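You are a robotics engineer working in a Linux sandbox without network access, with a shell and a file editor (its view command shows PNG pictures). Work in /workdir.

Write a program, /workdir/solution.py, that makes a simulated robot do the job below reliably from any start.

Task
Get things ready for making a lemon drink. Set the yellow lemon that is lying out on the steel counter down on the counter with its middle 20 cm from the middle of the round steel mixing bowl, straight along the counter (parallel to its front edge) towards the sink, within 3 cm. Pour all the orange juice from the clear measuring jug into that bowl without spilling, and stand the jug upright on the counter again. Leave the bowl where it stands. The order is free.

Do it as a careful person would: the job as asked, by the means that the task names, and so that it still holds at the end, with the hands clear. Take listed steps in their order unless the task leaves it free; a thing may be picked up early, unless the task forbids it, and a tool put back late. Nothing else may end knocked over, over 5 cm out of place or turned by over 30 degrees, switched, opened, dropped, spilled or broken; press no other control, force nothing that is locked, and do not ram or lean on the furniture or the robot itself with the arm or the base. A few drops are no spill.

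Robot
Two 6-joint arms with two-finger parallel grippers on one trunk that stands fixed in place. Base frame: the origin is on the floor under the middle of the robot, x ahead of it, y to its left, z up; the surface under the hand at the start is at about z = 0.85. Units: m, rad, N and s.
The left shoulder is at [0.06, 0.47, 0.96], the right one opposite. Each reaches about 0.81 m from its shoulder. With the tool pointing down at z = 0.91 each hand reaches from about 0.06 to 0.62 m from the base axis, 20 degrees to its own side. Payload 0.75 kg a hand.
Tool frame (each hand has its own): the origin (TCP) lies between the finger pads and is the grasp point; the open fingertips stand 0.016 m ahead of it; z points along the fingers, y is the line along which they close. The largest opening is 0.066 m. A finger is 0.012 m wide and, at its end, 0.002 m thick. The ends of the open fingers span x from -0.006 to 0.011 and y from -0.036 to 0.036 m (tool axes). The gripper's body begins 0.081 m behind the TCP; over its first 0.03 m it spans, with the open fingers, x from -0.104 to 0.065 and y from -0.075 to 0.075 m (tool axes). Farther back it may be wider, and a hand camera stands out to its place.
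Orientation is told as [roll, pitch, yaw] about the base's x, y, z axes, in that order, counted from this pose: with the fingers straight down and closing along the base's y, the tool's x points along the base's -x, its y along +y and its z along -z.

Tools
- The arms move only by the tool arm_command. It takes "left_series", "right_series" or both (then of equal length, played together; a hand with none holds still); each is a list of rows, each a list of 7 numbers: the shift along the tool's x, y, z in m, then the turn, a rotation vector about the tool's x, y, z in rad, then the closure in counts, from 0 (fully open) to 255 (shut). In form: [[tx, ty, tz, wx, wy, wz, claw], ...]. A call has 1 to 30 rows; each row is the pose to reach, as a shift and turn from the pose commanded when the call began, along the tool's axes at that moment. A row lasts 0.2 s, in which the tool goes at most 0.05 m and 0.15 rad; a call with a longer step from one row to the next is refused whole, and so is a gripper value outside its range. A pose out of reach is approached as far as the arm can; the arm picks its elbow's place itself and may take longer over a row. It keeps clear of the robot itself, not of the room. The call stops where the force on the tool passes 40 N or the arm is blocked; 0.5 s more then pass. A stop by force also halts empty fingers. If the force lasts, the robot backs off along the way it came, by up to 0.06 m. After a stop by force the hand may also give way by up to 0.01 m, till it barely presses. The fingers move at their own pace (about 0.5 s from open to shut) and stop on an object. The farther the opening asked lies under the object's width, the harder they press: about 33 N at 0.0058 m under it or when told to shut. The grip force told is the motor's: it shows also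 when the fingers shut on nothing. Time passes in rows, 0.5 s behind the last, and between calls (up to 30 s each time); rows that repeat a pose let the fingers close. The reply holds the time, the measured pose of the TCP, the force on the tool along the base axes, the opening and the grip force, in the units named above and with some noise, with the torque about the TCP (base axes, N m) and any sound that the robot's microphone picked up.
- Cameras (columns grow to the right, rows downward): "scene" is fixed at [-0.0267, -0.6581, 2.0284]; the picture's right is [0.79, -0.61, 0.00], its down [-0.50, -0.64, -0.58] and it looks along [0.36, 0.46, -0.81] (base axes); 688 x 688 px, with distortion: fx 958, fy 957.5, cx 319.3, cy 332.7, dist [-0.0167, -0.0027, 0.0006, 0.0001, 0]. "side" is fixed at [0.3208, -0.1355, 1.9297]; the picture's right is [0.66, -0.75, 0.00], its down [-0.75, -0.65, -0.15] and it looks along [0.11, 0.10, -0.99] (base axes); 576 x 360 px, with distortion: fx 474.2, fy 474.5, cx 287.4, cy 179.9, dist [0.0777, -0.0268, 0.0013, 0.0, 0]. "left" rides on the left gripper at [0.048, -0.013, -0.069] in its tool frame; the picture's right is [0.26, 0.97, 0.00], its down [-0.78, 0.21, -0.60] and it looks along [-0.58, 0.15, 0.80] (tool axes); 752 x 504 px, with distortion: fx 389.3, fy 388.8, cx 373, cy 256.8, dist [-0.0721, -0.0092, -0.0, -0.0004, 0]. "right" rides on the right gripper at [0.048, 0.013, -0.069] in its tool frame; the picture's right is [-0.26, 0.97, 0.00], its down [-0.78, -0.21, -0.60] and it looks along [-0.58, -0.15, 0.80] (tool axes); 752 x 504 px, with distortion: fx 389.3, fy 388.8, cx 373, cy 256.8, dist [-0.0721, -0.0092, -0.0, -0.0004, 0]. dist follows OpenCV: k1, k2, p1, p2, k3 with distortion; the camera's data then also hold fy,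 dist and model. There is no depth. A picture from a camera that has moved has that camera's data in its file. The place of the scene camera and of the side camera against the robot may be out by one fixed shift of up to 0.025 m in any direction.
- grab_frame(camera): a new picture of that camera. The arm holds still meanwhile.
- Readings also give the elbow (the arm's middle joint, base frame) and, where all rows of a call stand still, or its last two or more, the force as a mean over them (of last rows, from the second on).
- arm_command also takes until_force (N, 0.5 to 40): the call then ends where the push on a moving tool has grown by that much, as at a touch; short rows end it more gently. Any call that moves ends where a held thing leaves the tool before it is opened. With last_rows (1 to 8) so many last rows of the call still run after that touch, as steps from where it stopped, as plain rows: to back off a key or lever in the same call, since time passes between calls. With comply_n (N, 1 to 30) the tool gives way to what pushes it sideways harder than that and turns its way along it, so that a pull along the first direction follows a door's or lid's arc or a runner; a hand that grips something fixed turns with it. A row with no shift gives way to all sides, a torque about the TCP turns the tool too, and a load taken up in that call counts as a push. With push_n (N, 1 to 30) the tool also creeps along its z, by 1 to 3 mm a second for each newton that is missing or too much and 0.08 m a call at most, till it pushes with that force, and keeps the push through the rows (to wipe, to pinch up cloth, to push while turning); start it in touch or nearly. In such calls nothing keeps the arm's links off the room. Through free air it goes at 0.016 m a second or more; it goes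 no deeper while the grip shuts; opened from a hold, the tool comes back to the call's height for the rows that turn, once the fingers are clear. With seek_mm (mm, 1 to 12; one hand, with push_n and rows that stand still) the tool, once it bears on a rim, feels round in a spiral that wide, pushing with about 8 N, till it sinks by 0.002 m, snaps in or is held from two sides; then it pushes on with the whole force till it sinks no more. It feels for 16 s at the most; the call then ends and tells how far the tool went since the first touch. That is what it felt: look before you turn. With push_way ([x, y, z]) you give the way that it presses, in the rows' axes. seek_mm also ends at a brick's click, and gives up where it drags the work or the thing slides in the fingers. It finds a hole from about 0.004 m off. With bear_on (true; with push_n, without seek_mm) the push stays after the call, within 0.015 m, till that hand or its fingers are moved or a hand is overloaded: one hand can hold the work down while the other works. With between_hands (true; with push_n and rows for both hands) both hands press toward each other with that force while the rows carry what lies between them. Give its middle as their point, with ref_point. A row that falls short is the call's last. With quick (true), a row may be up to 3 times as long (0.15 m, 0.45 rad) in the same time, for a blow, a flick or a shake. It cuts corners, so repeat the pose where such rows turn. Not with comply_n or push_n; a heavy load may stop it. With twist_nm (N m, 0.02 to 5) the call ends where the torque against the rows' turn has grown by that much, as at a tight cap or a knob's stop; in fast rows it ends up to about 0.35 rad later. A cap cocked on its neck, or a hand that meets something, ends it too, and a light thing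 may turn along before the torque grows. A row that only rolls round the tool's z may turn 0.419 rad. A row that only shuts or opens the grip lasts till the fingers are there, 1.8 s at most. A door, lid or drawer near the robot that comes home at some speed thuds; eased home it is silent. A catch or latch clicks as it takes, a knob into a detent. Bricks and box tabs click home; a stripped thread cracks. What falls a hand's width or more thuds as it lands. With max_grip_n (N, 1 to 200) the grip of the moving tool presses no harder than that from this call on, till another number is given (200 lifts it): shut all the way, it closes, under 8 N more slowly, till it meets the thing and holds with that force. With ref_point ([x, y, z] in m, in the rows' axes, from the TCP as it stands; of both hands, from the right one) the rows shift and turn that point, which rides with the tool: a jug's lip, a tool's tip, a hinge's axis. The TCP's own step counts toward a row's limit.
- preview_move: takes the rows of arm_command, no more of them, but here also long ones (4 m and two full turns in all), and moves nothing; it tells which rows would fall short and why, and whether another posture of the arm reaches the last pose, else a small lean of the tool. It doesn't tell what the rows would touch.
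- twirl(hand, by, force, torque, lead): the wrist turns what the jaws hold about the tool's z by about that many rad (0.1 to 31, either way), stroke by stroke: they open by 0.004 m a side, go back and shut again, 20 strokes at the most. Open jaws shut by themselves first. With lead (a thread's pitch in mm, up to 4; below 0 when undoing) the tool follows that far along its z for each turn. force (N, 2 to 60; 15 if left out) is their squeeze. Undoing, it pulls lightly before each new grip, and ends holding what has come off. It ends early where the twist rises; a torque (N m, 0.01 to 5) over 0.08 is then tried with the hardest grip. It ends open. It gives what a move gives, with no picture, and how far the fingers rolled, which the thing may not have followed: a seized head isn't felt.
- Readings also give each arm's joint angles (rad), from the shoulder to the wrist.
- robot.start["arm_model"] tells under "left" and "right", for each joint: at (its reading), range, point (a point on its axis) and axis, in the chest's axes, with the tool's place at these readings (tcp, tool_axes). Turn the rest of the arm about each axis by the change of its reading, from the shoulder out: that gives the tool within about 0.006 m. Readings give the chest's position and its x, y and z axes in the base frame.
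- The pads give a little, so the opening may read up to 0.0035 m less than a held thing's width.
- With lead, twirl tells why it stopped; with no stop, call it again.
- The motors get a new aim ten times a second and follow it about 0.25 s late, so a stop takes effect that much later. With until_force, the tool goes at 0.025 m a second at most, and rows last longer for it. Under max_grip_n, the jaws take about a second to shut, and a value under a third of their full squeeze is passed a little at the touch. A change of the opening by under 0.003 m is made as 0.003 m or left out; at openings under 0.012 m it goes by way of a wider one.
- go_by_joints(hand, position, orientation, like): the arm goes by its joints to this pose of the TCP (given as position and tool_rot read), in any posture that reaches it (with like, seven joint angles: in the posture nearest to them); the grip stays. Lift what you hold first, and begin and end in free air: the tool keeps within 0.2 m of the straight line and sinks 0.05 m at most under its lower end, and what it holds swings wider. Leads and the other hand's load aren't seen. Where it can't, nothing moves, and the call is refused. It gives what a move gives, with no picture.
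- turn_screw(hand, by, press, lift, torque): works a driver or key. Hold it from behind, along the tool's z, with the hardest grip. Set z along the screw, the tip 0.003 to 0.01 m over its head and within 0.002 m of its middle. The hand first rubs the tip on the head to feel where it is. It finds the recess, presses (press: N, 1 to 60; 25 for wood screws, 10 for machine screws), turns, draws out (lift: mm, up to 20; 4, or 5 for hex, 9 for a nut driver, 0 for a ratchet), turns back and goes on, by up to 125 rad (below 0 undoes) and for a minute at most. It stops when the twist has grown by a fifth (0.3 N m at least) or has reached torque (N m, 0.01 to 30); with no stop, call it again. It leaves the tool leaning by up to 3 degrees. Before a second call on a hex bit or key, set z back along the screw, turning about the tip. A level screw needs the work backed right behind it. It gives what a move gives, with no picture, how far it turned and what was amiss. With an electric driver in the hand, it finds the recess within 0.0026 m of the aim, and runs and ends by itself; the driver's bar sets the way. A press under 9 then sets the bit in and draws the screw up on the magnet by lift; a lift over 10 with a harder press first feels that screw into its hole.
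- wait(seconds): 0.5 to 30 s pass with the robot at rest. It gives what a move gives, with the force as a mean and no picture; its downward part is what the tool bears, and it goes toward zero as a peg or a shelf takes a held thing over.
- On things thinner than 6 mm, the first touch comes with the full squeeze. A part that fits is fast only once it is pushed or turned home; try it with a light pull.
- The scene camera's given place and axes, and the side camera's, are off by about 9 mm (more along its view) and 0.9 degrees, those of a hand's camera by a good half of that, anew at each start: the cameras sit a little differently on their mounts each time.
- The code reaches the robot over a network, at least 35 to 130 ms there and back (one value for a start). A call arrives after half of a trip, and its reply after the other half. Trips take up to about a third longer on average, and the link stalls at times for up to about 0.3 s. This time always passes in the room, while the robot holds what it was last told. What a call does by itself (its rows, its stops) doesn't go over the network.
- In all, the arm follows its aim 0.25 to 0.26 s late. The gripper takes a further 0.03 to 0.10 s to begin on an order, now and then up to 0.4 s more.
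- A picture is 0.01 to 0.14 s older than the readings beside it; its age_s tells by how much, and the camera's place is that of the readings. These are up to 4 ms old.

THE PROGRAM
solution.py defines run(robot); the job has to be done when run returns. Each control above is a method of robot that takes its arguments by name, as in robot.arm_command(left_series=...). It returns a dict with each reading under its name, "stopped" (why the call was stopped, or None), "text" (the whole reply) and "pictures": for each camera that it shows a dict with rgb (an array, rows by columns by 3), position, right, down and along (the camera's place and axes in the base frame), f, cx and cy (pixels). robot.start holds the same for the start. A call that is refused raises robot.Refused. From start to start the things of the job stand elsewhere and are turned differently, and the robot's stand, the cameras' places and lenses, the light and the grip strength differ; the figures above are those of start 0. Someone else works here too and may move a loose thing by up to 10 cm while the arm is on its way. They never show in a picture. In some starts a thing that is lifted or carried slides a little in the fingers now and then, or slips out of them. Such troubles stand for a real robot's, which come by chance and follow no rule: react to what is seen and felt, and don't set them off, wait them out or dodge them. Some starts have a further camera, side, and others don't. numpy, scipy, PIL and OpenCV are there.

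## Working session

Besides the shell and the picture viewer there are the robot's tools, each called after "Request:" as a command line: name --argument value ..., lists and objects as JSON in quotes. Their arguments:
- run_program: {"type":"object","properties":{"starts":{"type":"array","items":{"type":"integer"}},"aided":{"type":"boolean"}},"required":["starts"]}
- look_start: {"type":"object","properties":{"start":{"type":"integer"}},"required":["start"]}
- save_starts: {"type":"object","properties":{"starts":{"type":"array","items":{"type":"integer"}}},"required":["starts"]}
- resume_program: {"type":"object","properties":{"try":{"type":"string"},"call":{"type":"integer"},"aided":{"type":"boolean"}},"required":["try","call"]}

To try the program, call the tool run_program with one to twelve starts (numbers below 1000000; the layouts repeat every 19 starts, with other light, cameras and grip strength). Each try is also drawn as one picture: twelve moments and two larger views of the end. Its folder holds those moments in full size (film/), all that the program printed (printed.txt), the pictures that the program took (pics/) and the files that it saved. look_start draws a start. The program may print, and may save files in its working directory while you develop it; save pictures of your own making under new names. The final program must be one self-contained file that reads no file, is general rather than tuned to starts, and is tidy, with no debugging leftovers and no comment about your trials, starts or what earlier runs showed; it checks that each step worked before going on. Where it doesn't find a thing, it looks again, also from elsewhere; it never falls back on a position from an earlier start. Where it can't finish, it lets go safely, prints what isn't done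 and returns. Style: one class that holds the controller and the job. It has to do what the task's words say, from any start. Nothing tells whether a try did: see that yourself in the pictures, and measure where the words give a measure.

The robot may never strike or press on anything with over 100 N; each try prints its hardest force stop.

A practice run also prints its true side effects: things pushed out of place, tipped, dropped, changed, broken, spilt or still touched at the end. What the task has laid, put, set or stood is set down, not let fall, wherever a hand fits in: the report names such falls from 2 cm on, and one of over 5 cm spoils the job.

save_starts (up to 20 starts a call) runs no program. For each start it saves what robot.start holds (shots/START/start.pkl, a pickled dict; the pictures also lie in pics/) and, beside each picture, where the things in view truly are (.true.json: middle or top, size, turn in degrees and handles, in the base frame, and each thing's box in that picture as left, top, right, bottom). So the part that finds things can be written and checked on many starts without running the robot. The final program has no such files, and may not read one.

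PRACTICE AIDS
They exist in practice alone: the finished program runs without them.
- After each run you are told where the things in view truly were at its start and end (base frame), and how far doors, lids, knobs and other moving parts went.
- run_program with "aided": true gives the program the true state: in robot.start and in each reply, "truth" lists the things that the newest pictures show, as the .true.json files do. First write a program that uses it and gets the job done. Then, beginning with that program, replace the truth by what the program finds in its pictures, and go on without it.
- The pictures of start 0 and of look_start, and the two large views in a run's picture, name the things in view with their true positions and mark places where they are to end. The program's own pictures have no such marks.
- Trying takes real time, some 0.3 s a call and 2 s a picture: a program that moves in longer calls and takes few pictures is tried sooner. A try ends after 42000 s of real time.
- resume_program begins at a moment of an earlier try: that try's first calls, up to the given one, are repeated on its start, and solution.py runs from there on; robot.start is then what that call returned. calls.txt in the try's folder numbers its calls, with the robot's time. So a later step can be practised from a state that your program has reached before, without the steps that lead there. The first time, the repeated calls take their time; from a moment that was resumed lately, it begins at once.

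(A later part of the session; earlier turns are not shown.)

View /workdir/v/show.png

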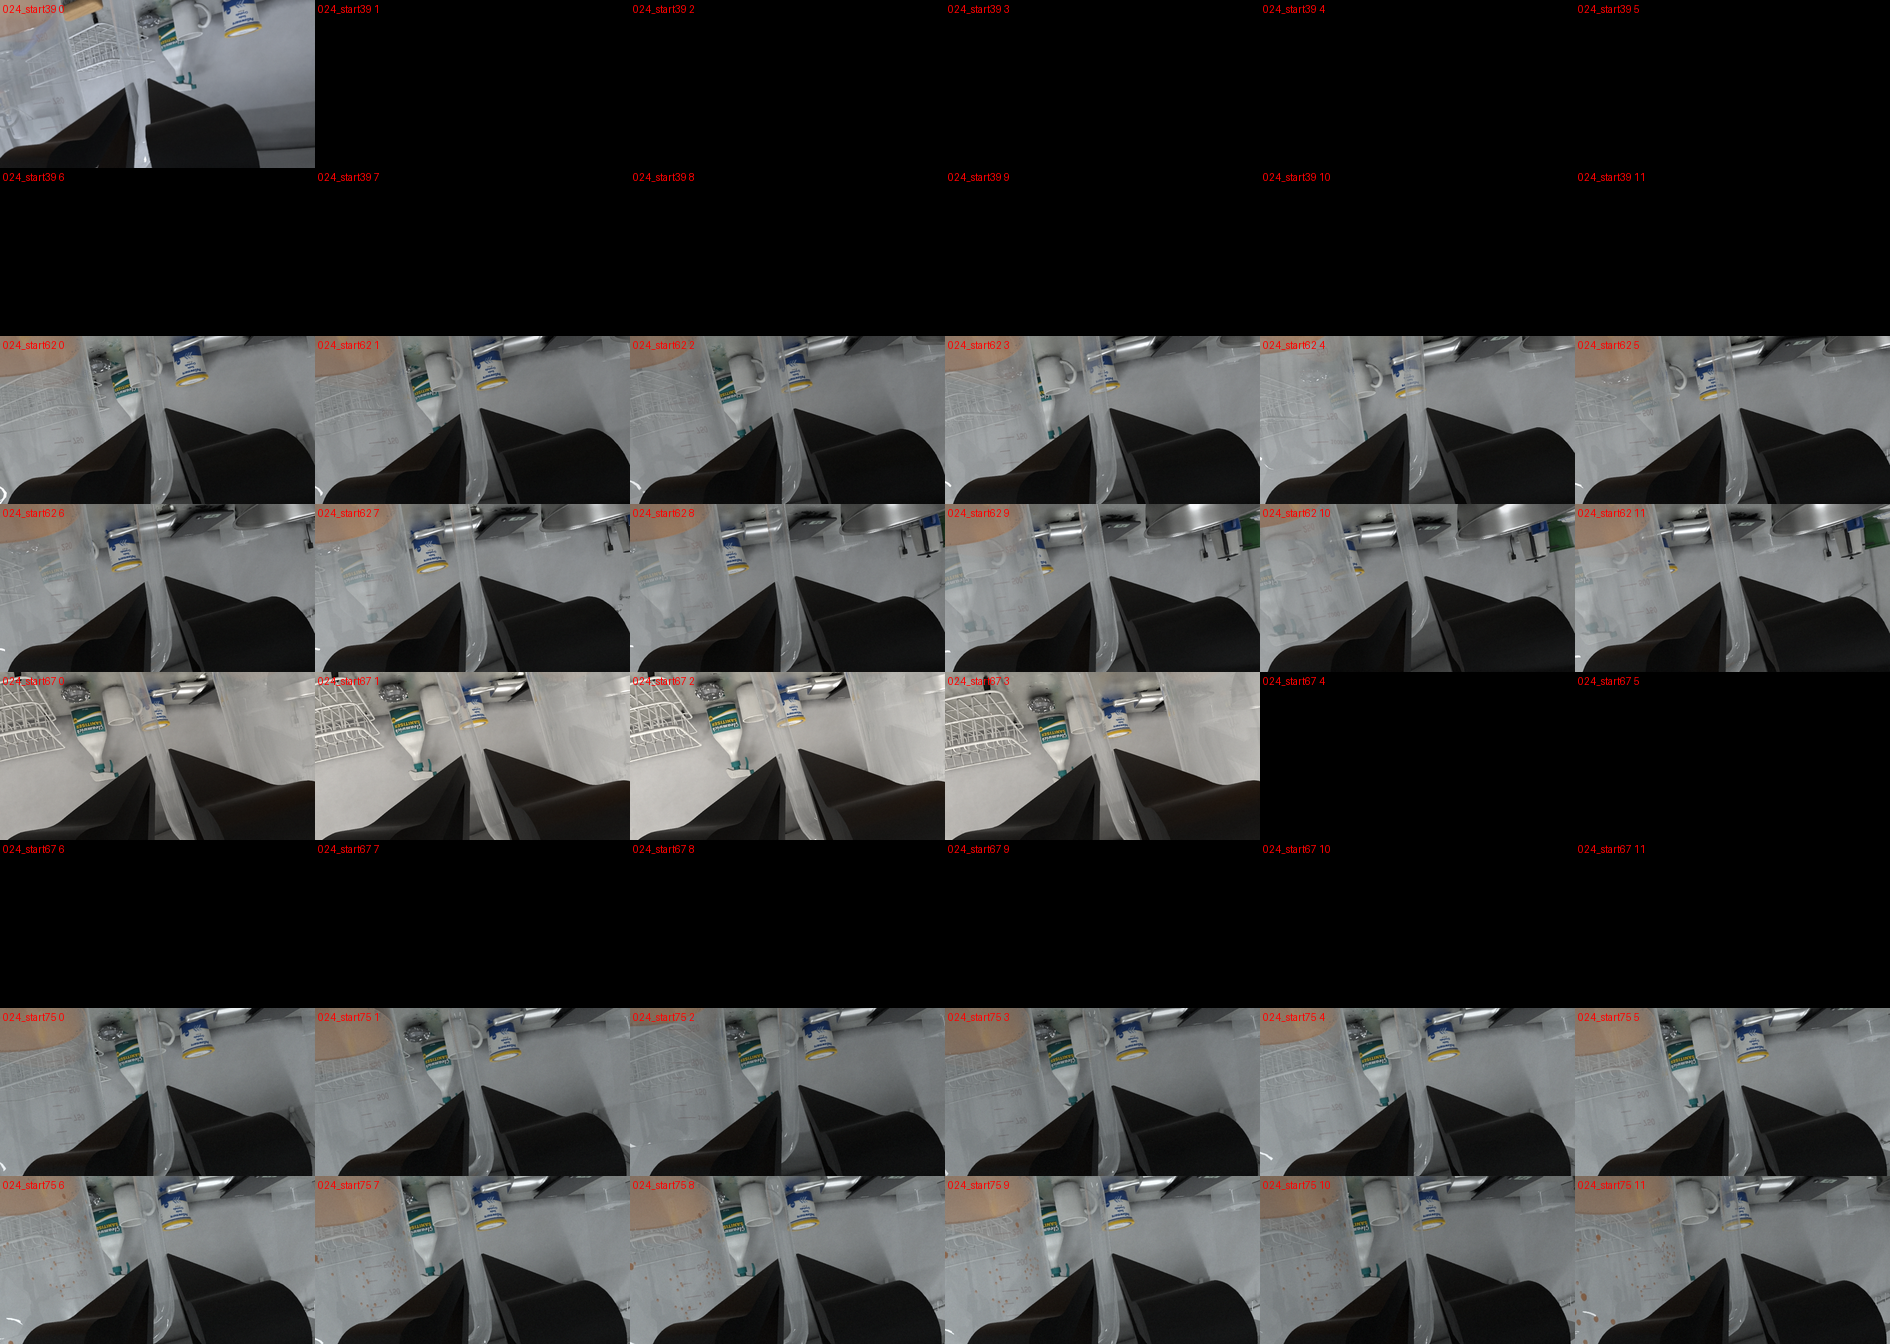

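```bash
cd /workdir && ls && wc -l head.py arm.py vision.py plan.py job.py dev.py && cat build.sh && cat head.py arm.py
```

```text
__pycache__
a.txt
arm.py
b.txt
bak
brief.py
build.sh
cy.sh
d1.py
dev.py
dl.py
e1.py
e2.py
e3.py
ed.py
explib.py
fh.py
fing.py
fing2.py
fit0.py
head.py
ih.py
job.py
lg.py
mont.py
p1.py
p2.py
p3.py
p4.py
p5.py
pics
plan.py
plan0.py
plan1.py
pp.py
runs
seqs.py
shots
sm.sh
solution.py
start0
t1.py
t10.py
t11.py
t12.py
t13.py
t14.py
t15.py
t16.py
t17.py
t18.py
t19.py
t2.py
t20.py
t21.py
t22.py
t23.py
t24.py
t25.py
t3.py
t3b.py
t4.py
t5.py
t6.py
t7.py
t8.py
t9.py
tp.py
tp2.py
trk.py
tv.py
v
vision.py
x1.py
x2.py
x3.py
x4.py
x5.py
x6.py
xa.py
zoom.py
  188 head.py
  256 arm.py
  369 vision.py
  172 plan.py
  310 job.py
  138 dev.py
 1433 total
#!/bin/sh
cd /workdir && cat head.py arm.py vision.py plan.py job.py $@ > solution.py && python3 -m py_compile solution.py
"""Pour the orange juice into the mixing bowl and lay the lemon 20 cm beside it.

The right arm does the work. Things are found by fitting the outlines of their
shapes to the pictures: coarsely in the fixed cameras, closely in the hand's.
A pose is a pair of a place and a matrix whose columns are its axes.
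"""
import itertools

import cv2
import numpy as np
from scipy.spatial.transform import Rotation

UP = np.array([0.0, 0.0, 1.0])
FLAT = np.array([1.0, 1.0, 0.0])
SHIFT_X, SHIFT_Y, SHIFT_Z, TURN_X, TURN_Y, TURN_Z = np.eye(6)

# The counter runs along y. Small things may lie anywhere on it, tall ones stand along its back.
COUNTER_Z = 0.85
TO_SINK = np.array([0.0, -1.0, 0.0])
WORK_AREA = ((0.22, 0.72), (-0.62, 0.40))
STANDING_ROOM = ((0.39, 0.45), (-0.44, 0.0))
LOW_CLUTTER, HIGH_CLUTTER, CLUTTER_X = 0.04, 0.28, 0.68

BOWL_RADIUS, BOWL_HEIGHT = 0.129, 0.125
LEMON_HALF_LENGTH, LEMON_RADIUS = 0.040, 0.0287
LEMON_GAP, LEMON_TOLERANCE = 0.20, 0.03

# The jug's frame lies in the middle of its foot, with x towards the handle.
JUG_HEIGHT, JUG_FOOT_RADIUS, JUG_RIM_RADIUS = 0.145, 0.050, 0.060
JUG_LIP = np.array([-0.071, 0.0, 0.1448])
JUG_POINTS = np.array([(radius * np.cos(angle), radius * np.sin(angle), height)
                       for radius, height in ((JUG_FOOT_RADIUS, 0.0), (-JUG_LIP[0], JUG_HEIGHT))
                       for angle in np.linspace(0, 2 * np.pi, 12, endpoint=False)])
HANDLE_X, HANDLE_TOP, HANDLE_END, HANDLE_BEND = 0.0943, 0.134, 0.034, 0.016
HANDLE_HALF_WIDTH, HANDLE_HALF_THICKNESS = 0.0114, 0.0052
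HANDLE_GRIP = np.array([HANDLE_X, 0.0, 0.095])

TOOL_DOWN = np.diag([-1.0, 1.0, -1.0])
UPPER_ARM, FOREARM, HAND, ELBOW_OFFSET = 0.3058, 0.30, 0.20, 0.196
MAX_SPAN = 0.597
FULL_OPENING = 0.066
# The outline of one open fingertip in the tool's frame.
FINGER = np.array([[0.0111, 0.0416, 0.0004], [0.0074, 0.034, 0.0184],
                   [-0.002, 0.033, 0.0161], [-0.0089, 0.0348, -0.0029]])
# Corners of the hand behind its fingertips: finger roots, rail, what stands out to both sides, wrist.
HAND_POINTS = np.array(
    [(x, y, -0.055) for x in (-0.025, 0.025) for y in (-0.06, 0.06)]
    + [(x, y, z) for x in (-0.035, 0.035) for y in (-0.075, 0.0, 0.075) for z in (-0.081, -0.125)]
    + [(-0.11, y, z) for y in (-0.03, 0.03) for z in (-0.081, -0.135)]
    + [(0.062, y, z) for y in (0.0, 0.026) for z in (-0.065, -0.095)]
    + [(x, y, z) for x in (-0.035, 0.035) for y in (-0.035, 0.035) for z in (-0.17, -0.22)])
WHOLE_HAND = np.vstack([HAND_POINTS, FINGER, FINGER * [1, -1, 1]])

# What the opening reads with each thing between the fingers.
HANDLE_WIDTHS, RIM_WIDTHS, LEMON_WIDTHS = (0.006, 0.014), (0.0015, 0.008), (0.045, 0.0645)
EMPTY_WIDTH = 0.001
JUG_STANDOFF, JUG_OPENING, GRIP_DEPTH = 0.10, 0.027, -0.002
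JUG_MATCH = 0.17
SET_DOWN_PUSH = 0.012
POUR_GAP, FULL_TILT = 0.035, 116
LEMON_LIFT, LEMON_SQUEEZE = 0.035, 15
ROUNDS = 8


def turn(vector):
    return Rotation.from_rotvec(vector).as_matrix()


def turn_of(matrix):
    return Rotation.from_matrix(matrix).as_rotvec()


def about_y(angle):
    c, s = np.cos(angle), np.sin(angle)
    return np.array([[c, 0.0, s], [0.0, 1.0, 0.0], [-s, 0.0, c]])


def about_z(angle):
    c, s = np.cos(angle), np.sin(angle)
    return np.array([[c, -s, 0.0], [s, c, 0.0], [0.0, 0.0, 1.0]])


def unit(vector):
    return vector / (np.linalg.norm(vector, axis=-1, keepdims=True) + 1e-12)


def heading(vector):
    return float(np.arctan2(vector[1], vector[0]))


def towards(angle):
    return np.array([np.cos(angle), np.sin(angle), 0.0])


def apart(a, b):
    return float(np.linalg.norm((a - b)[:2]))


def inside(place, area):
    return all(low <= value <= high for value, (low, high) in zip(place, area))


def raised(pose, lift):
    return pose[0] + lift * UP, pose[1]


def drawn_back(pose, distance):
    return pose[0] - distance * pose[1][:, 2], pose[1]


def turned(pose, pivot, rotation):
    return pivot + rotation @ (pose[0] - pivot), rotation @ pose[1]


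def tool_for(thing, hold):
    """The tool's pose that puts a held thing in a pose; hold is the thing's pose in the tool's frame."""
    axes = thing[1] @ hold[1].T
    return thing[0] - axes @ hold[0], axes


def tightness(gap):
    return np.inf if gap < 0.01 else 4 * max(1 - gap / 0.04, 0.0) ** 2


def cheapest(options):
    """Of (cost, plan) pairs the one that costs least; its plan is None if none is possible."""
    cost, plan = min(options, key=lambda option: option[0], default=(np.inf, None))
    return cost, plan if np.isfinite(cost) else None


def ranked(options):
    return sorted((option for option in options if np.isfinite(option[0])), key=lambda option: option[0])


def steps(reach, step):
    return np.linspace(-reach, reach, 2 * int(round(reach / step)) + 1)


def grid(*ranges):
    """Moves (three shifts, three turns) from one (way, values) pair for each dimension."""
    ways = np.array([way for way, _ in ranges], float)
    return np.array(list(itertools.product(*(values for _, values in ranges)))) @ ways


def ring(radius, height, angles):
    return np.stack([radius * np.cos(angles), radius * np.sin(angles), height + 0 * angles], -1)


def pieces(points):
    return np.stack([points[:-1], points[1:]], 1)


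def halved(outline):
    middles = outline.mean(1)
    return np.vstack([np.stack([outline[:, 0], middles], 1), np.stack([middles, outline[:, 1]], 1)])


def line(start, end, count):
    return pieces(np.linspace(start, end, count + 1))


class LemonDrink:
    """The arm's controller, its eyes and the job. A step that fails raises RuntimeError."""

    def __init__(self, robot):
        self.robot = robot
        self.state = robot.start
        model, pictures = robot.start["arm_model"]["right"], robot.start["pictures"]
        self.shoulder = np.array(robot.start["chest position"]) + model["point"][1]
        self.limits = np.delete(model["range"], 2, 0)
        self.aim = place, axes = self.pose()
        self.opening = self.release = FULL_OPENING
        self.taken_at = None  # Where the hand took what it holds.
        self.adrift = False

        picture = pictures["right"]
        self.camera_axes = np.array([picture["right"], picture["down"], picture["along"]]) @ axes
        self.given_mount = self.mount = axes.T @ (picture["position"] - place)
        self.mount_rate = 0.3

        # For each fixed camera: where it last saw things, and how far that is from where the hand finds them.
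        self.shifts = {name: np.zeros(3) for name in ("scene", "side") if name in pictures}
        self.seen_bowl, self.seen_lemon = {}, {}
        self.bowl = self.jug = self.lemon = None
        self.bowl_checked = self.jug_awkward = False
        self.level = 0.0
        self.poured = False
        self.lemon_miss = np.inf

    # ----------------------------------------------------------- kinematics

    def pose(self):
        axes = Rotation.from_euler("xyz", self.state["right_tool_rot"]).as_matrix() @ TOOL_DOWN
        return np.array(self.state["right_position"]), axes

    def is_at(self, pose, distance, angle):
        place, axes = self.pose()
        return np.linalg.norm(place - pose[0]) < distance and np.linalg.norm(turn_of(axes @ pose[1].T)) < angle

    @staticmethod
    def pointing(bearing, dip):
        """Tool axes that point along a bearing and dip below level; the fingers close level."""
        return about_z(bearing) @ about_y(np.pi / 2 + dip)

    def wrist(self, pose):
        return pose[0] - HAND * pose[1][:, 2] - self.shoulder

    def forward(self, joints):
        waist, shoulder, elbow, twist, bend, roll = joints
        upper = about_z(waist) @ about_y(shoulder + ELBOW_OFFSET)
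        fore = about_z(waist) @ about_y(shoulder + elbow)
        axes = fore @ about_z(twist) @ about_y(bend) @ about_z(roll)
        return self.shoulder + UPPER_ARM * upper[:, 2] + FOREARM * fore[:, 2] + HAND * axes[:, 2], axes

    def inverse(self, pose):
        """Joint angles with the elbow up, for the pose or the nearest one in reach."""
        wrist = self.wrist(pose)
        span = min(max(np.linalg.norm(wrist), 0.02), UPPER_ARM + FOREARM - 1e-6)
        lean = np.arctan2(np.hypot(wrist[0], wrist[1]), wrist[2])
        upper = lean - np.arccos((UPPER_ARM ** 2 + span ** 2 - FOREARM ** 2) / (2 * UPPER_ARM * span))
        fore = lean + np.arccos((FOREARM ** 2 + span ** 2 - UPPER_ARM ** 2) / (2 * FOREARM * span))
        rest = (about_z(heading(wrist)) @ about_y(fore)).T @ pose[1]
        return np.array([heading(wrist), upper - ELBOW_OFFSET, fore - upper + ELBOW_OFFSET,
                         heading(rest[:, 2]), np.arctan2(np.hypot(rest[0, 2], rest[1, 2]), rest[2, 2]),
                         np.arctan2(rest[2, 1], -rest[2, 0])])

    def joints(self):
        return np.delete(self.state["right_joint angles"], 2)

    def flipped(self):
        """Whether the wrist, in passing straight, has come to bend the other way."""
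        return np.abs(self.joints() - self.inverse(self.aim)).max() > 0.8

    def strain(self, poses):
        """How awkward a path is for the joints: 0 is easy, infinity is impossible."""
        wrists = np.array([self.wrist(pose) for pose in poses])
        slack = MAX_SPAN - np.linalg.norm(wrists, axis=1).max()
        if slack < 0:
            return np.inf
        joints = np.array([self.inverse(pose) for pose in poses])
        spare = np.minimum(joints - self.limits[:, 0], self.limits[:, 1] - joints)
        # The straighter the wrist, the less the hand has to turn to drive its twist or roll into a stop.
        wrist_room = joints[:, 4] * np.sin(np.minimum(spare[:, [3, 5]].min(1), np.pi / 2))
        margins = np.array([
            slack / 0.025,
            (np.linalg.norm(wrists[:, :2], axis=1).min() - 0.07) / 0.08,
            (spare.min() - 0.1) / 0.2,
            (wrist_room.min() - 0.11) / 0.2,
            (1.5 - np.abs(np.diff(joints, axis=0)).max(initial=0.0)) / 0.5])
        return np.inf if margins.min() < 0 else float((np.maximum(1 - margins, 0) ** 2).sum())

    def clearance(self, poses, ignore=None, floor=LOW_CLUTTER, body=HAND_POINTS):
        """The least gap between the hand, or another body, and the counter or what stands on it."""
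        points = np.vstack([body @ axes.T + place for place, axes in poses])
        gaps = [points[:, 2] - COUNTER_Z - floor,
                np.maximum(CLUTTER_X - points[:, 0], points[:, 2] - COUNTER_Z - HIGH_CLUTTER)]
        posts = []
        if self.bowl is not None:
            posts.append((self.bowl, BOWL_RADIUS, BOWL_HEIGHT))
        if self.lemon is not None and ignore != "lemon":
            posts.append((self.lemon[0], LEMON_HALF_LENGTH, 2 * LEMON_RADIUS))
        if self.jug is not None and ignore != "jug":
            place, axes = self.jug
            posts += [(place + x * axes[:, 0], radius, JUG_HEIGHT)
                      for x, radius in ((0.0, JUG_RIM_RADIUS), (-0.05, 0.024), (0.08, 0.022))]
        for place, radius, height in posts:
            beside = np.linalg.norm((points - place)[:, :2], axis=1) - radius
            above = points[:, 2] - COUNTER_Z - height
            gaps.append(np.where((beside > 0) & (above > 0), np.hypot(beside, above),
                                 np.maximum(beside, above)))
        return float(min(gap.min() for gap in gaps))

    def cost(self, poses, ignore=None, floor=LOW_CLUTTER):
        return self.strain(poses) + tightness(self.clearance(poses, ignore, floor))

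    # --------------------------------------------------------------- moving

    @staticmethod
    def between(start, end, step=0.03, swing=0.1):
        """Poses on the straight way from one pose to another, without the first."""
        shift, spin = end[0] - start[0], turn_of(end[1] @ start[1].T)
        count = int(max(np.linalg.norm(shift) / step, np.linalg.norm(spin) / swing)) + 1
        return [(start[0] + shift * i / count, turn(spin * i / count) @ start[1])
                for i in range(1, count + 1)]

    def swung(self, start, end):
        """Poses that turn about the vertical, the wrist on an arc round the shoulder."""
        arcs, leans = [], []
        for pose in (start, end):
            wrist = self.wrist(pose)
            aside = heading(about_z(-heading(wrist) - np.pi / 2) @ pose[1][:, 1])
            arcs.append([np.linalg.norm(wrist[:2]), wrist[2], heading(wrist), aside])
            leans.append(about_z(-heading(wrist) - aside) @ pose[1])
        change, spin = np.subtract(arcs[1], arcs[0]), turn_of(leans[1] @ leans[0].T)
        count = int(max(np.linalg.norm(end[0] - start[0]) / 0.016, abs(change[2:]).sum() / 0.07)) + 2
        poses = []
        for share in np.linspace(0, 1, count + 1):
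            share -= np.sin(2 * np.pi * share) / (4 * np.pi)
            radius, height, azimuth, aside = arcs[0] + share * change
            axes = about_z(azimuth + aside) @ turn(share * spin) @ leans[0]
            poses.append((self.shoulder + radius * towards(azimuth) + height * UP + HAND * axes[:, 2], axes))
        return poses

    def play(self, poses, **options):
        """Command the poses, one a row. False if the arm was stopped on the way."""
        poses = [pose for a, b in zip([self.aim] + poses, poses) for pose in self.between(a, b, 0.048, 0.145)]
        closure = int(round(255 * (1 - self.opening / FULL_OPENING)))
        for first in range(0, len(poses), 30):
            place, axes = self.aim
            part = poses[first:first + 30]
            rows = [[*(axes.T @ (p - place)).tolist(), *turn_of(axes.T @ a).tolist(), closure]
                    for p, a in part]
            self.state = self.robot.arm_command(right_series=rows, **options)
            followed = not self.state["stopped"] and self.is_at(part[-1], 0.08, 0.35)
            self.aim = part[-1] if followed else self.pose()
            self.adrift |= not followed
            if self.taken_at and self.state["right_gripper_width"] < EMPTY_WIDTH:
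                self.taken_at = None
                raise RuntimeError("what the hand held has slipped out")
            if not followed:
                return False
        return True

    def move(self, poses):
        if not self.play(poses):
            raise RuntimeError(f"the arm did not get there: {self.state['stopped'] or 'it fell short'}")

    def set_opening(self, opening, **options):
        self.opening, self.taken_at = opening, None
        self.play([self.aim] * 3, **options)

    def shut_on(self, name, widths, squeeze):
        self.set_opening(0.0, max_grip_n=squeeze)
        if not widths[0] < self.state["right_gripper_width"] < widths[1]:
            raise RuntimeError(f"the fingers missed the {name}")
        self.taken_at = self.pose()

    def lead(self, pose):
        """The command for a pose, given how far the soft joints now trail their command."""
        place, axes = self.pose()
        shift, spin = self.aim[0] - place, turn_of(self.aim[1] @ axes.T)
        shift *= min(1.0, 0.035 / (np.linalg.norm(shift) + 1e-9))
        spin *= min(1.0, 0.12 / (np.linalg.norm(spin) + 1e-9))
        return pose[0] + shift, turn(spin) @ pose[1]

    def slide(self, pose, within=0.002):
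        """Go straight to a pose, and shift the command until the readings tell that pose."""
        for _ in range(6):
            if self.is_at(pose, within, 10 * within):
                break
            self.move(self.between(self.aim, self.lead(pose), 0.014, 0.05))

    def nearest(self, poses):
        place, axes = self.pose()
        return int(np.argmin([np.linalg.norm(p - place) + 0.1 * np.linalg.norm(a - axes) for p, a in poses]))

    def follow(self, poses, size=16):
        """Take a load to the start of a path and along it, easing the joints' trail into each part."""
        self.slide(poses[0], 0.006)
        if self.flipped() or not self.is_at(poses[0], 0.03, 0.15):
            raise RuntimeError("the arm did not get to the start of its way")
        poses, stops = poses[1:], 0
        while poses:
            part = [self.lead(pose) for pose in poses[:size]]
            error = np.clip(self.aim[0] - (2 * part[0][0] - part[min(1, len(part) - 1)][0]), -0.015, 0.015)
            if self.play([(place + share * error, axes) for (place, axes), share
                          in zip(part, np.linspace(1, 0, len(part) + 1)[1:])]):
                poses = poses[size:]
                continue
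            stops += 1
            if stops > 2:
                raise RuntimeError("the arm is held up on its way")
            poses = poses[self.nearest(poses[:size]):]

    def set_down(self, pose):
        """Lower the load to a pose with a light push on the counter, take the push off, and let go."""
        self.move(self.between(self.aim, raised(pose, 0.025), 0.012))
        place, axes = self.lead(pose)
        self.play(self.between(self.aim, (place * FLAT + (pose[0][2] - SET_DOWN_PUSH) * UP, axes), 0.004))
        self.play([raised(self.aim, self.pose()[0][2] - self.aim[0][2])])
        self.let_go()

    def let_go(self):
        """Open the fingers as far as there is room, and draw them back."""
        self.set_opening(self.release)
        self.play(self.between(self.aim, drawn_back(self.aim, 0.09), 0.015))
        self.release = FULL_OPENING
        self.set_opening(FULL_OPENING)

    def put_back(self):
        """Set the load down where it was taken, coming at the height that it has."""
        self.move(self.swung(self.aim, raised(self.taken_at, self.aim[0][2] - self.taken_at[0][2])))
        self.set_down(self.taken_at)

    def joint_path(self, waypoints):
        poses, last = [self.forward(waypoints[0])], waypoints[0]
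        for a, b in zip(waypoints, waypoints[1:]):
            for joints in np.linspace(a, b, int(np.abs(b - a).max() / 0.02) + 2)[1:]:
                place, axes = self.forward(joints)
                if (np.linalg.norm(place - poses[-1][0]) > 0.025 or np.abs(axes - poses[-1][1]).max() > 0.08
                        or np.abs(joints - last).max() > 0.15):
                    poses.append((place, axes))
                    last = joints
        return poses[1:] + [self.forward(waypoints[-1])]

    def lifted_joints(self, pose, lift):
        """Joints for the pose drawn back along the fingers and lifted, within easy reach."""
        place, axes = raised(drawn_back(pose, 0.3 * lift), lift)
        while np.linalg.norm(self.wrist((place, axes))) > MAX_SPAN - 0.01:
            place = place - 0.01 * unit(self.wrist((place, axes)) * FLAT + 0.1 * UP)
        joints = np.maximum(self.inverse((place, axes)), [-np.inf] * 4 + [0.25, -np.inf])
        return np.clip(joints, self.limits[:, 0] + 0.1, self.limits[:, 1] - 0.1)

    def parking(self, aside=0.0):
        return self.shoulder + [0.22, aside - 0.03, 0.28], self.pointing(2 * aside, 1.4)

    def regain(self):
        """Raise the empty hand with a stiff wrist, and command it anew up there, bent the usual way."""
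        place, axes = pose = self.parking()
        now, parked = self.joints(), self.inverse(pose)
        self.aim = self.forward(now)
        self.move(self.joint_path([now, now - [0, 0.3, 0, 0, 0, 0], np.r_[parked[:3], now[3:]]]))
        self.state = self.robot.go_by_joints(
            hand="right", position=place.tolist(), like=np.insert(parked, 2, 0.0).tolist(),
            orientation=Rotation.from_matrix(axes @ TOOL_DOWN).as_euler("xyz").tolist())
        self.aim, self.adrift = pose, False

    def travel(self, pose):
        """Take the empty hand to a pose by the joints, over the top where the direct way is tight."""
        if self.adrift or self.flipped():
            self.regain()
        ways = []
        for lift in (0.0, 0.06, 0.12, 0.2):
            over = [self.lifted_joints(end, lift) for end in (self.aim, pose) if lift]
            way = self.joint_path([self.inverse(self.aim), *over, self.inverse(pose)])
            ways.append((lift + 20 * self.crowding(way), way))
        self.move(cheapest(ways)[1])

    def crowding(self, way):
        """By how much a way comes nearer to things than it has to; the farther from its ends, the more room it needs."""
        gaps = np.array([self.clearance([pose], floor=0.02, body=WHOLE_HAND) for pose in [self.aim] + way])
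        rows = np.arange(len(gaps))
        wanted = np.minimum(np.minimum(gaps[0] + 0.006 * rows, gaps[-1] + 0.006 * rows[::-1]), 0.08)
        return float((wanted - gaps).max())
```

```bash
cd /workdir && cat job.py
```

```text
    # ------------------------------------------------------- finding things

    def glance(self, pictures=None):
        """Update the bowl and the lemon from the fixed cameras; returns their views."""
        views = {name: self.develop(pictures[name]) if pictures else self.view_of(name) for name in self.shifts}
        self.seen_bowl, self.seen_lemon = {}, {}
        for name, view in views.items():
            # The farther from where the bowl was measured, the more clearly it has to show.
            place, rate = self.bowl_in(view)
            if rate > 0.18 + (apart(place + self.shifts[name], self.bowl) if self.bowl_checked else 0.0):
                self.seen_bowl[name] = place
            pose = self.lemon_in(view)
            if pose:
                self.seen_lemon[name] = pose
        if self.seen_bowl:
            self.bowl = self.agreed(self.seen_bowl)
        if self.seen_lemon:
            place = self.agreed({name: pose[0] for name, pose in self.seen_lemon.items()})
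            self.lemon = place, list(self.seen_lemon.values())[-1][1]
        return views

    def agreed(self, places):
        return np.mean([place + self.shifts[name] for name, place in places.items()], axis=0)

    def look_at(self, target, bearing, dip, distance):
        pose = self.viewpoint(target, bearing, dip, distance)
        if pose is None:
            return None
        self.travel(pose)
        return self.hand_view()

    def scan(self):
        """Views of the hand camera along the counter; the arm's moves also uncover the fixed cameras'."""
        for y in (-0.3, -0.1, 0.1, -0.45, 0.25):
            spot = np.array([0.43, y, COUNTER_Z])
            view = self.look_at(spot + 0.1 * UP, 0.6 * heading(spot - self.shoulder), 1.3, 0.38)
            if view:
                yield spot, view

    def bowl_guesses(self):
        if self.bowl is not None:
            yield self.bowl
        for _, view in self.scan():
            self.glance()
            place, rate = self.bowl_in(view)
            if self.seen_bowl or rate > 0.15:
                yield self.bowl if self.seen_bowl else place

    def find_bowl(self):
        """Measure the bowl with the hand camera, and bring the fixed cameras into line with that."""
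        for near in self.bowl_guesses():
            view = self.look_at(near + BOWL_HEIGHT * UP, heading(near - self.shoulder), 1.1, 0.38)
            pose, rate = self.track(view, self.bowl_shape, (near, np.eye(3)), 0.06, 0.06) if view else (None, 0)
            if rate > 0.3:
                self.bowl = self.levelled(view, pose)[0][0] * FLAT + COUNTER_Z * UP
                for name, place in self.seen_bowl.items():
                    if apart(self.bowl, place) < 0.08:
                        self.shifts[name] = self.bowl - place
                self.bowl_checked = True
                return
        raise RuntimeError("the bowl was not found")

    def jug_guesses(self):
        if self.jug is not None:
            yield self.jug[0]
        spots = [(-rate, place + self.shifts[name])
                 for name, view in self.glance().items() for rate, place in self.jug_spots_in(view)]
        for _, place in ranked(spots)[:3]:
            yield place
        for spot, view in self.scan():
            pose = self.jug_in(view, spot)
            if pose:
                yield self.levelled(view, pose)[0][0]

    def find_jug(self):
        """Measure the upright jug and its juice from above."""
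        for near in self.jug_guesses():
            for bearing in (0.2, 0.6):
                view = self.look_at(near + 0.11 * UP, bearing, 1.4, 0.3)
                pose = view and self.jug_in(view, near)
                if not pose:
                    break
                self.jug, self.level = self.levelled(view, pose)[0], self.level_in(view, pose)
                if apart(self.jug[0], near) < 0.05:
                    return
                near = self.jug[0]
        raise RuntimeError("the jug was not found standing upright")

    def park(self, aside=0.0):
        self.travel(self.parking(aside))

    def find_lemon(self):
        """Find the lemon, and measure how far it is from its goal."""
        for aside in (0.0, -0.15, 0.15):
            self.park(aside)
            self.glance()
            misses = [pose[0] - self.seen_bowl[name] - LEMON_GAP * TO_SINK
                      for name, pose in self.seen_lemon.items() if name in self.seen_bowl]
            if misses:
                self.lemon_miss = apart(np.mean(misses, axis=0), 0)
                return
        for _, view in self.scan():
            pose = self.lemon_in(view)
            if pose:
                self.lemon, self.lemon_miss = pose, apart(pose[0], self.lemon_goal())
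                return
        raise RuntimeError("the lemon was not found")

    # -------------------------------------------------------------- the jug

    def grip_guesses(self, guesses, slack, hold, twist):
        """Look at the jug from close by, where the hand's tilt is misread by twist.

        A guess is a cost and a place for the tool. Clear glass fits in several ways, so each new
        guess costs the more the farther it lies from those before. The best comes first.
        """
        view = self.hand_view()
        expected, options = turned(self.jug, view["tool"], twist.T), []
        for pose, rate in self.candidates(view, self.filled_jug_shape, expected, [0.026, 0.02, 0.012], 0.02, 12):
            if self.match(view, self.filled_jug_shape, pose) > JUG_MATCH:
                place = tool_for(turned(pose, view["tool"], twist), hold)[0]
                cost = min(cost + (((place - before) @ self.aim[1] / slack) ** 2).sum() for cost, before in guesses)
                options.append((cost - rate, place))
        if not options:
            raise RuntimeError("the jug is no longer where it was seen")
        return ranked(options)

    def take_jug(self, hold, widths):
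        """Steer the fingers round the jug's handle or rim by the hand camera, and shut them.

        Returns by what the hand's tilt is misread there.
        """
        place, axes = self.jug
        bearing = heading(tool_for(self.jug, hold)[1][:, 1]) - np.pi / 2
        view = self.look_at(place + axes @ [0.035, 0.0, 0.085], bearing, 0.95, 0.27)
        if view is None:
            raise RuntimeError("the jug can't be looked at from the side")
        pose, rate = self.track(view, self.filled_jug_shape, self.jug, 0.036, 0.05)
        if rate < JUG_MATCH:
            raise RuntimeError("the jug is no longer where it was seen")
        self.jug, twist = self.levelled(view, pose)
        grip = self.jug_grip(self.jug, hold, twist)
        if self.strain(self.jug_approach(grip)) == np.inf:
            self.jug_awkward = True
            raise RuntimeError("the jug stands awkwardly for the wrist")
        self.release = JUG_OPENING
        self.set_opening(JUG_OPENING)
        self.travel(drawn_back(grip, JUG_STANDOFF))
        guesses = [(0.0, grip[0])]
        for back, slack in ((JUG_STANDOFF, [0.1, 0.25, 0.06]), (0.045, 0.05), (0.02, 0.05)):
            self.slide(drawn_back(grip, back), 0.003)
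            guesses = self.grip_guesses(guesses, slack, hold, twist)
            shift = guesses[0][1] - grip[0]
            self.jug, grip = (self.jug[0] + shift, self.jug[1]), (grip[0] + shift, grip[1])
        self.slide(grip)
        self.shut_on("jug", widths, 200)
        return twist

    @staticmethod
    def jug_grip(jug, hold, twist):
        """The tool's pose as it will be read when it holds the jug in a pose."""
        place, axes = tool_for(jug, hold)
        return place, twist.T @ axes

    def tip(self, poses):
        """Tip the jug along the poses, let it drain, and right it again whatever happens."""
        try:
            self.follow(poses, 8)
            self.state = self.robot.wait(seconds=4)
        finally:
            if self.taken_at:
                self.follow([raised(pose, 0.02) for pose in poses[:self.nearest(poses) + 1:3][::-1]], 6)

    def stand_jug(self, hold, twist):
        """Bring the jug back from the air and stand it on the counter."""
        self.glance()
        stand = self.plan_stand(hold)
        grip = self.jug_grip(stand, hold, twist)
        way = self.plan_carry(grip, self.pose(), hold)[1] or self.swung(raised(grip, 0.12), self.pose())
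        self.follow(way[::-1])
        self.set_down(grip)
        self.jug = stand

    def turn_jug(self, plan):
        """Take the jug by its rim and stand it so that a plan can work."""
        way = self.plan_turn(plan)
        if way is None:
            raise RuntimeError("the jug stands where the arm can't work with it")
        hold, stand = way
        grip = self.jug_grip(stand, hold, self.take_jug(hold, RIM_WIDTHS))
        self.follow(self.low_swing(self.taken_at, grip))
        self.set_down(grip)
        self.jug, self.jug_awkward = stand, False
        self.find_jug()

    def empty_jug(self):
        plan = self.plan_pour()[1]
        if plan is None:
            raise RuntimeError("no grip on the handle reaches the bowl")
        side, hold = plan
        twist = self.take_jug(hold, HANDLE_WIDTHS)
        poses = self.plan_tipping(side, hold)[1]
        way = poses and self.plan_carry(self.taken_at, poses[0], hold)[1]
        if not way:
            self.jug_awkward = True
            raise RuntimeError("there is no free way from the jug to the bowl")
        self.follow(way)
        self.glance()
        poses = self.plan_tipping(side, hold)[1]
        if poses is None:
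            raise RuntimeError("the bowl is out of reach")
        self.tip(poses)
        self.stand_jug(hold, twist)

    def pour_juice(self):
        self.find_jug()
        if self.level > 0 and (self.jug_awkward or self.plan_pour()[1] is None):
            self.turn_jug(self.plan_pour)
        if self.level > 0:
            self.empty_jug()
            self.find_jug()
        self.poured = self.level == 0

    # ------------------------------------------------------------ the lemon

    def take_lemon(self, grip):
        """Steer the open fingers round the lemon by the hand camera, and shut them gently."""
        self.travel(self.lemon_approach(grip)[0])
        for stage, reach in enumerate((0.036, 0.02, 0.012)):
            self.slide(self.lemon_approach(grip)[stage], 0.003 if stage else 0.006)
            lemon = self.lemon_near(self.hand_view(), reach)
            if lemon is None or abs(lemon[1][:, 0] @ grip[1][:, 1]) > 0.55:
                raise RuntimeError("the lemon is no longer as it was seen")
            self.lemon = lemon
            grip = drawn_back((lemon[0], grip[1]), 0.002)
        self.slide(grip)
        self.shut_on("lemon", LEMON_WIDTHS, LEMON_SQUEEZE)

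    def lay_lemon(self):
        self.find_lemon()
        if self.lemon_miss < LEMON_TOLERANCE / 2:
            return
        if self.plan_lemon()[1] is None and self.jug is not None:
            self.turn_jug(self.plan_lemon)
        plan = self.plan_lemon()[1]
        if plan is None:
            raise RuntimeError("the lemon or its goal is out of reach")
        take, lay = plan
        self.lemon_miss = np.inf
        self.take_lemon(take)
        grip = self.pose()
        # The lemon in the hand tells how far off each fixed camera is in this part of the counter.
        for name, pose in self.seen_lemon.items():
            shift = (grip[0] + 0.002 * grip[1][:, 2] - pose[0]) * FLAT
            if apart(shift, self.shifts[name]) < 0.035:
                self.shifts[name] = shift
        if self.seen_bowl:
            self.bowl = self.agreed(self.seen_bowl)
        lay = drawn_back((self.lemon_goal(), lay[1]), 0.002)
        lay[0][2] = grip[0][2]
        way = self.plan_lemon_carry(grip, lay)[1]
        if way is None:
            raise RuntimeError("there is no free way for the lemon")
        self.follow(way)
        self.set_down(lay)
        self.lemon = self.lemon_goal(), about_z(heading(lay[1][:, 1]) - np.pi / 2)
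        self.find_lemon()

    # -------------------------------------------------------------- the job

    def succeeds(self, step):
        try:
            step()
        except (RuntimeError, self.robot.Refused) as trouble:
            print(f"{step.__name__}: {trouble}")
            return False
        return True

    def attempt(self, step):
        """Run a step, and free the hand if it fails. True if it ran to its end."""
        if self.succeeds(step):
            return True
        if self.taken_at:
            free = any(self.succeeds(self.put_back) for _ in range(3))
        else:
            free = self.opening == FULL_OPENING and self.clearance([self.aim]) > 0.08
        if not free:
            self.succeeds(self.let_go)
        return False

    def work(self):
        self.glance(self.robot.start["pictures"])
        for _ in range(ROUNDS):
            if not self.bowl_checked and not self.attempt(self.find_bowl):
                continue
            if not self.poured:
                self.attempt(self.pour_juice)
            self.attempt(self.lay_lemon)
            if self.poured and self.lemon_miss < LEMON_TOLERANCE / 2:
                break
        self.attempt(self.park)
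        if not self.poured:
            print("Not done: the jug was not seen standing upright and empty.")
        if self.lemon_miss > LEMON_TOLERANCE:
            print("Not done: the lemon was not seen at its place beside the bowl.")


def run(robot):
    LemonDrink(robot).work()
```

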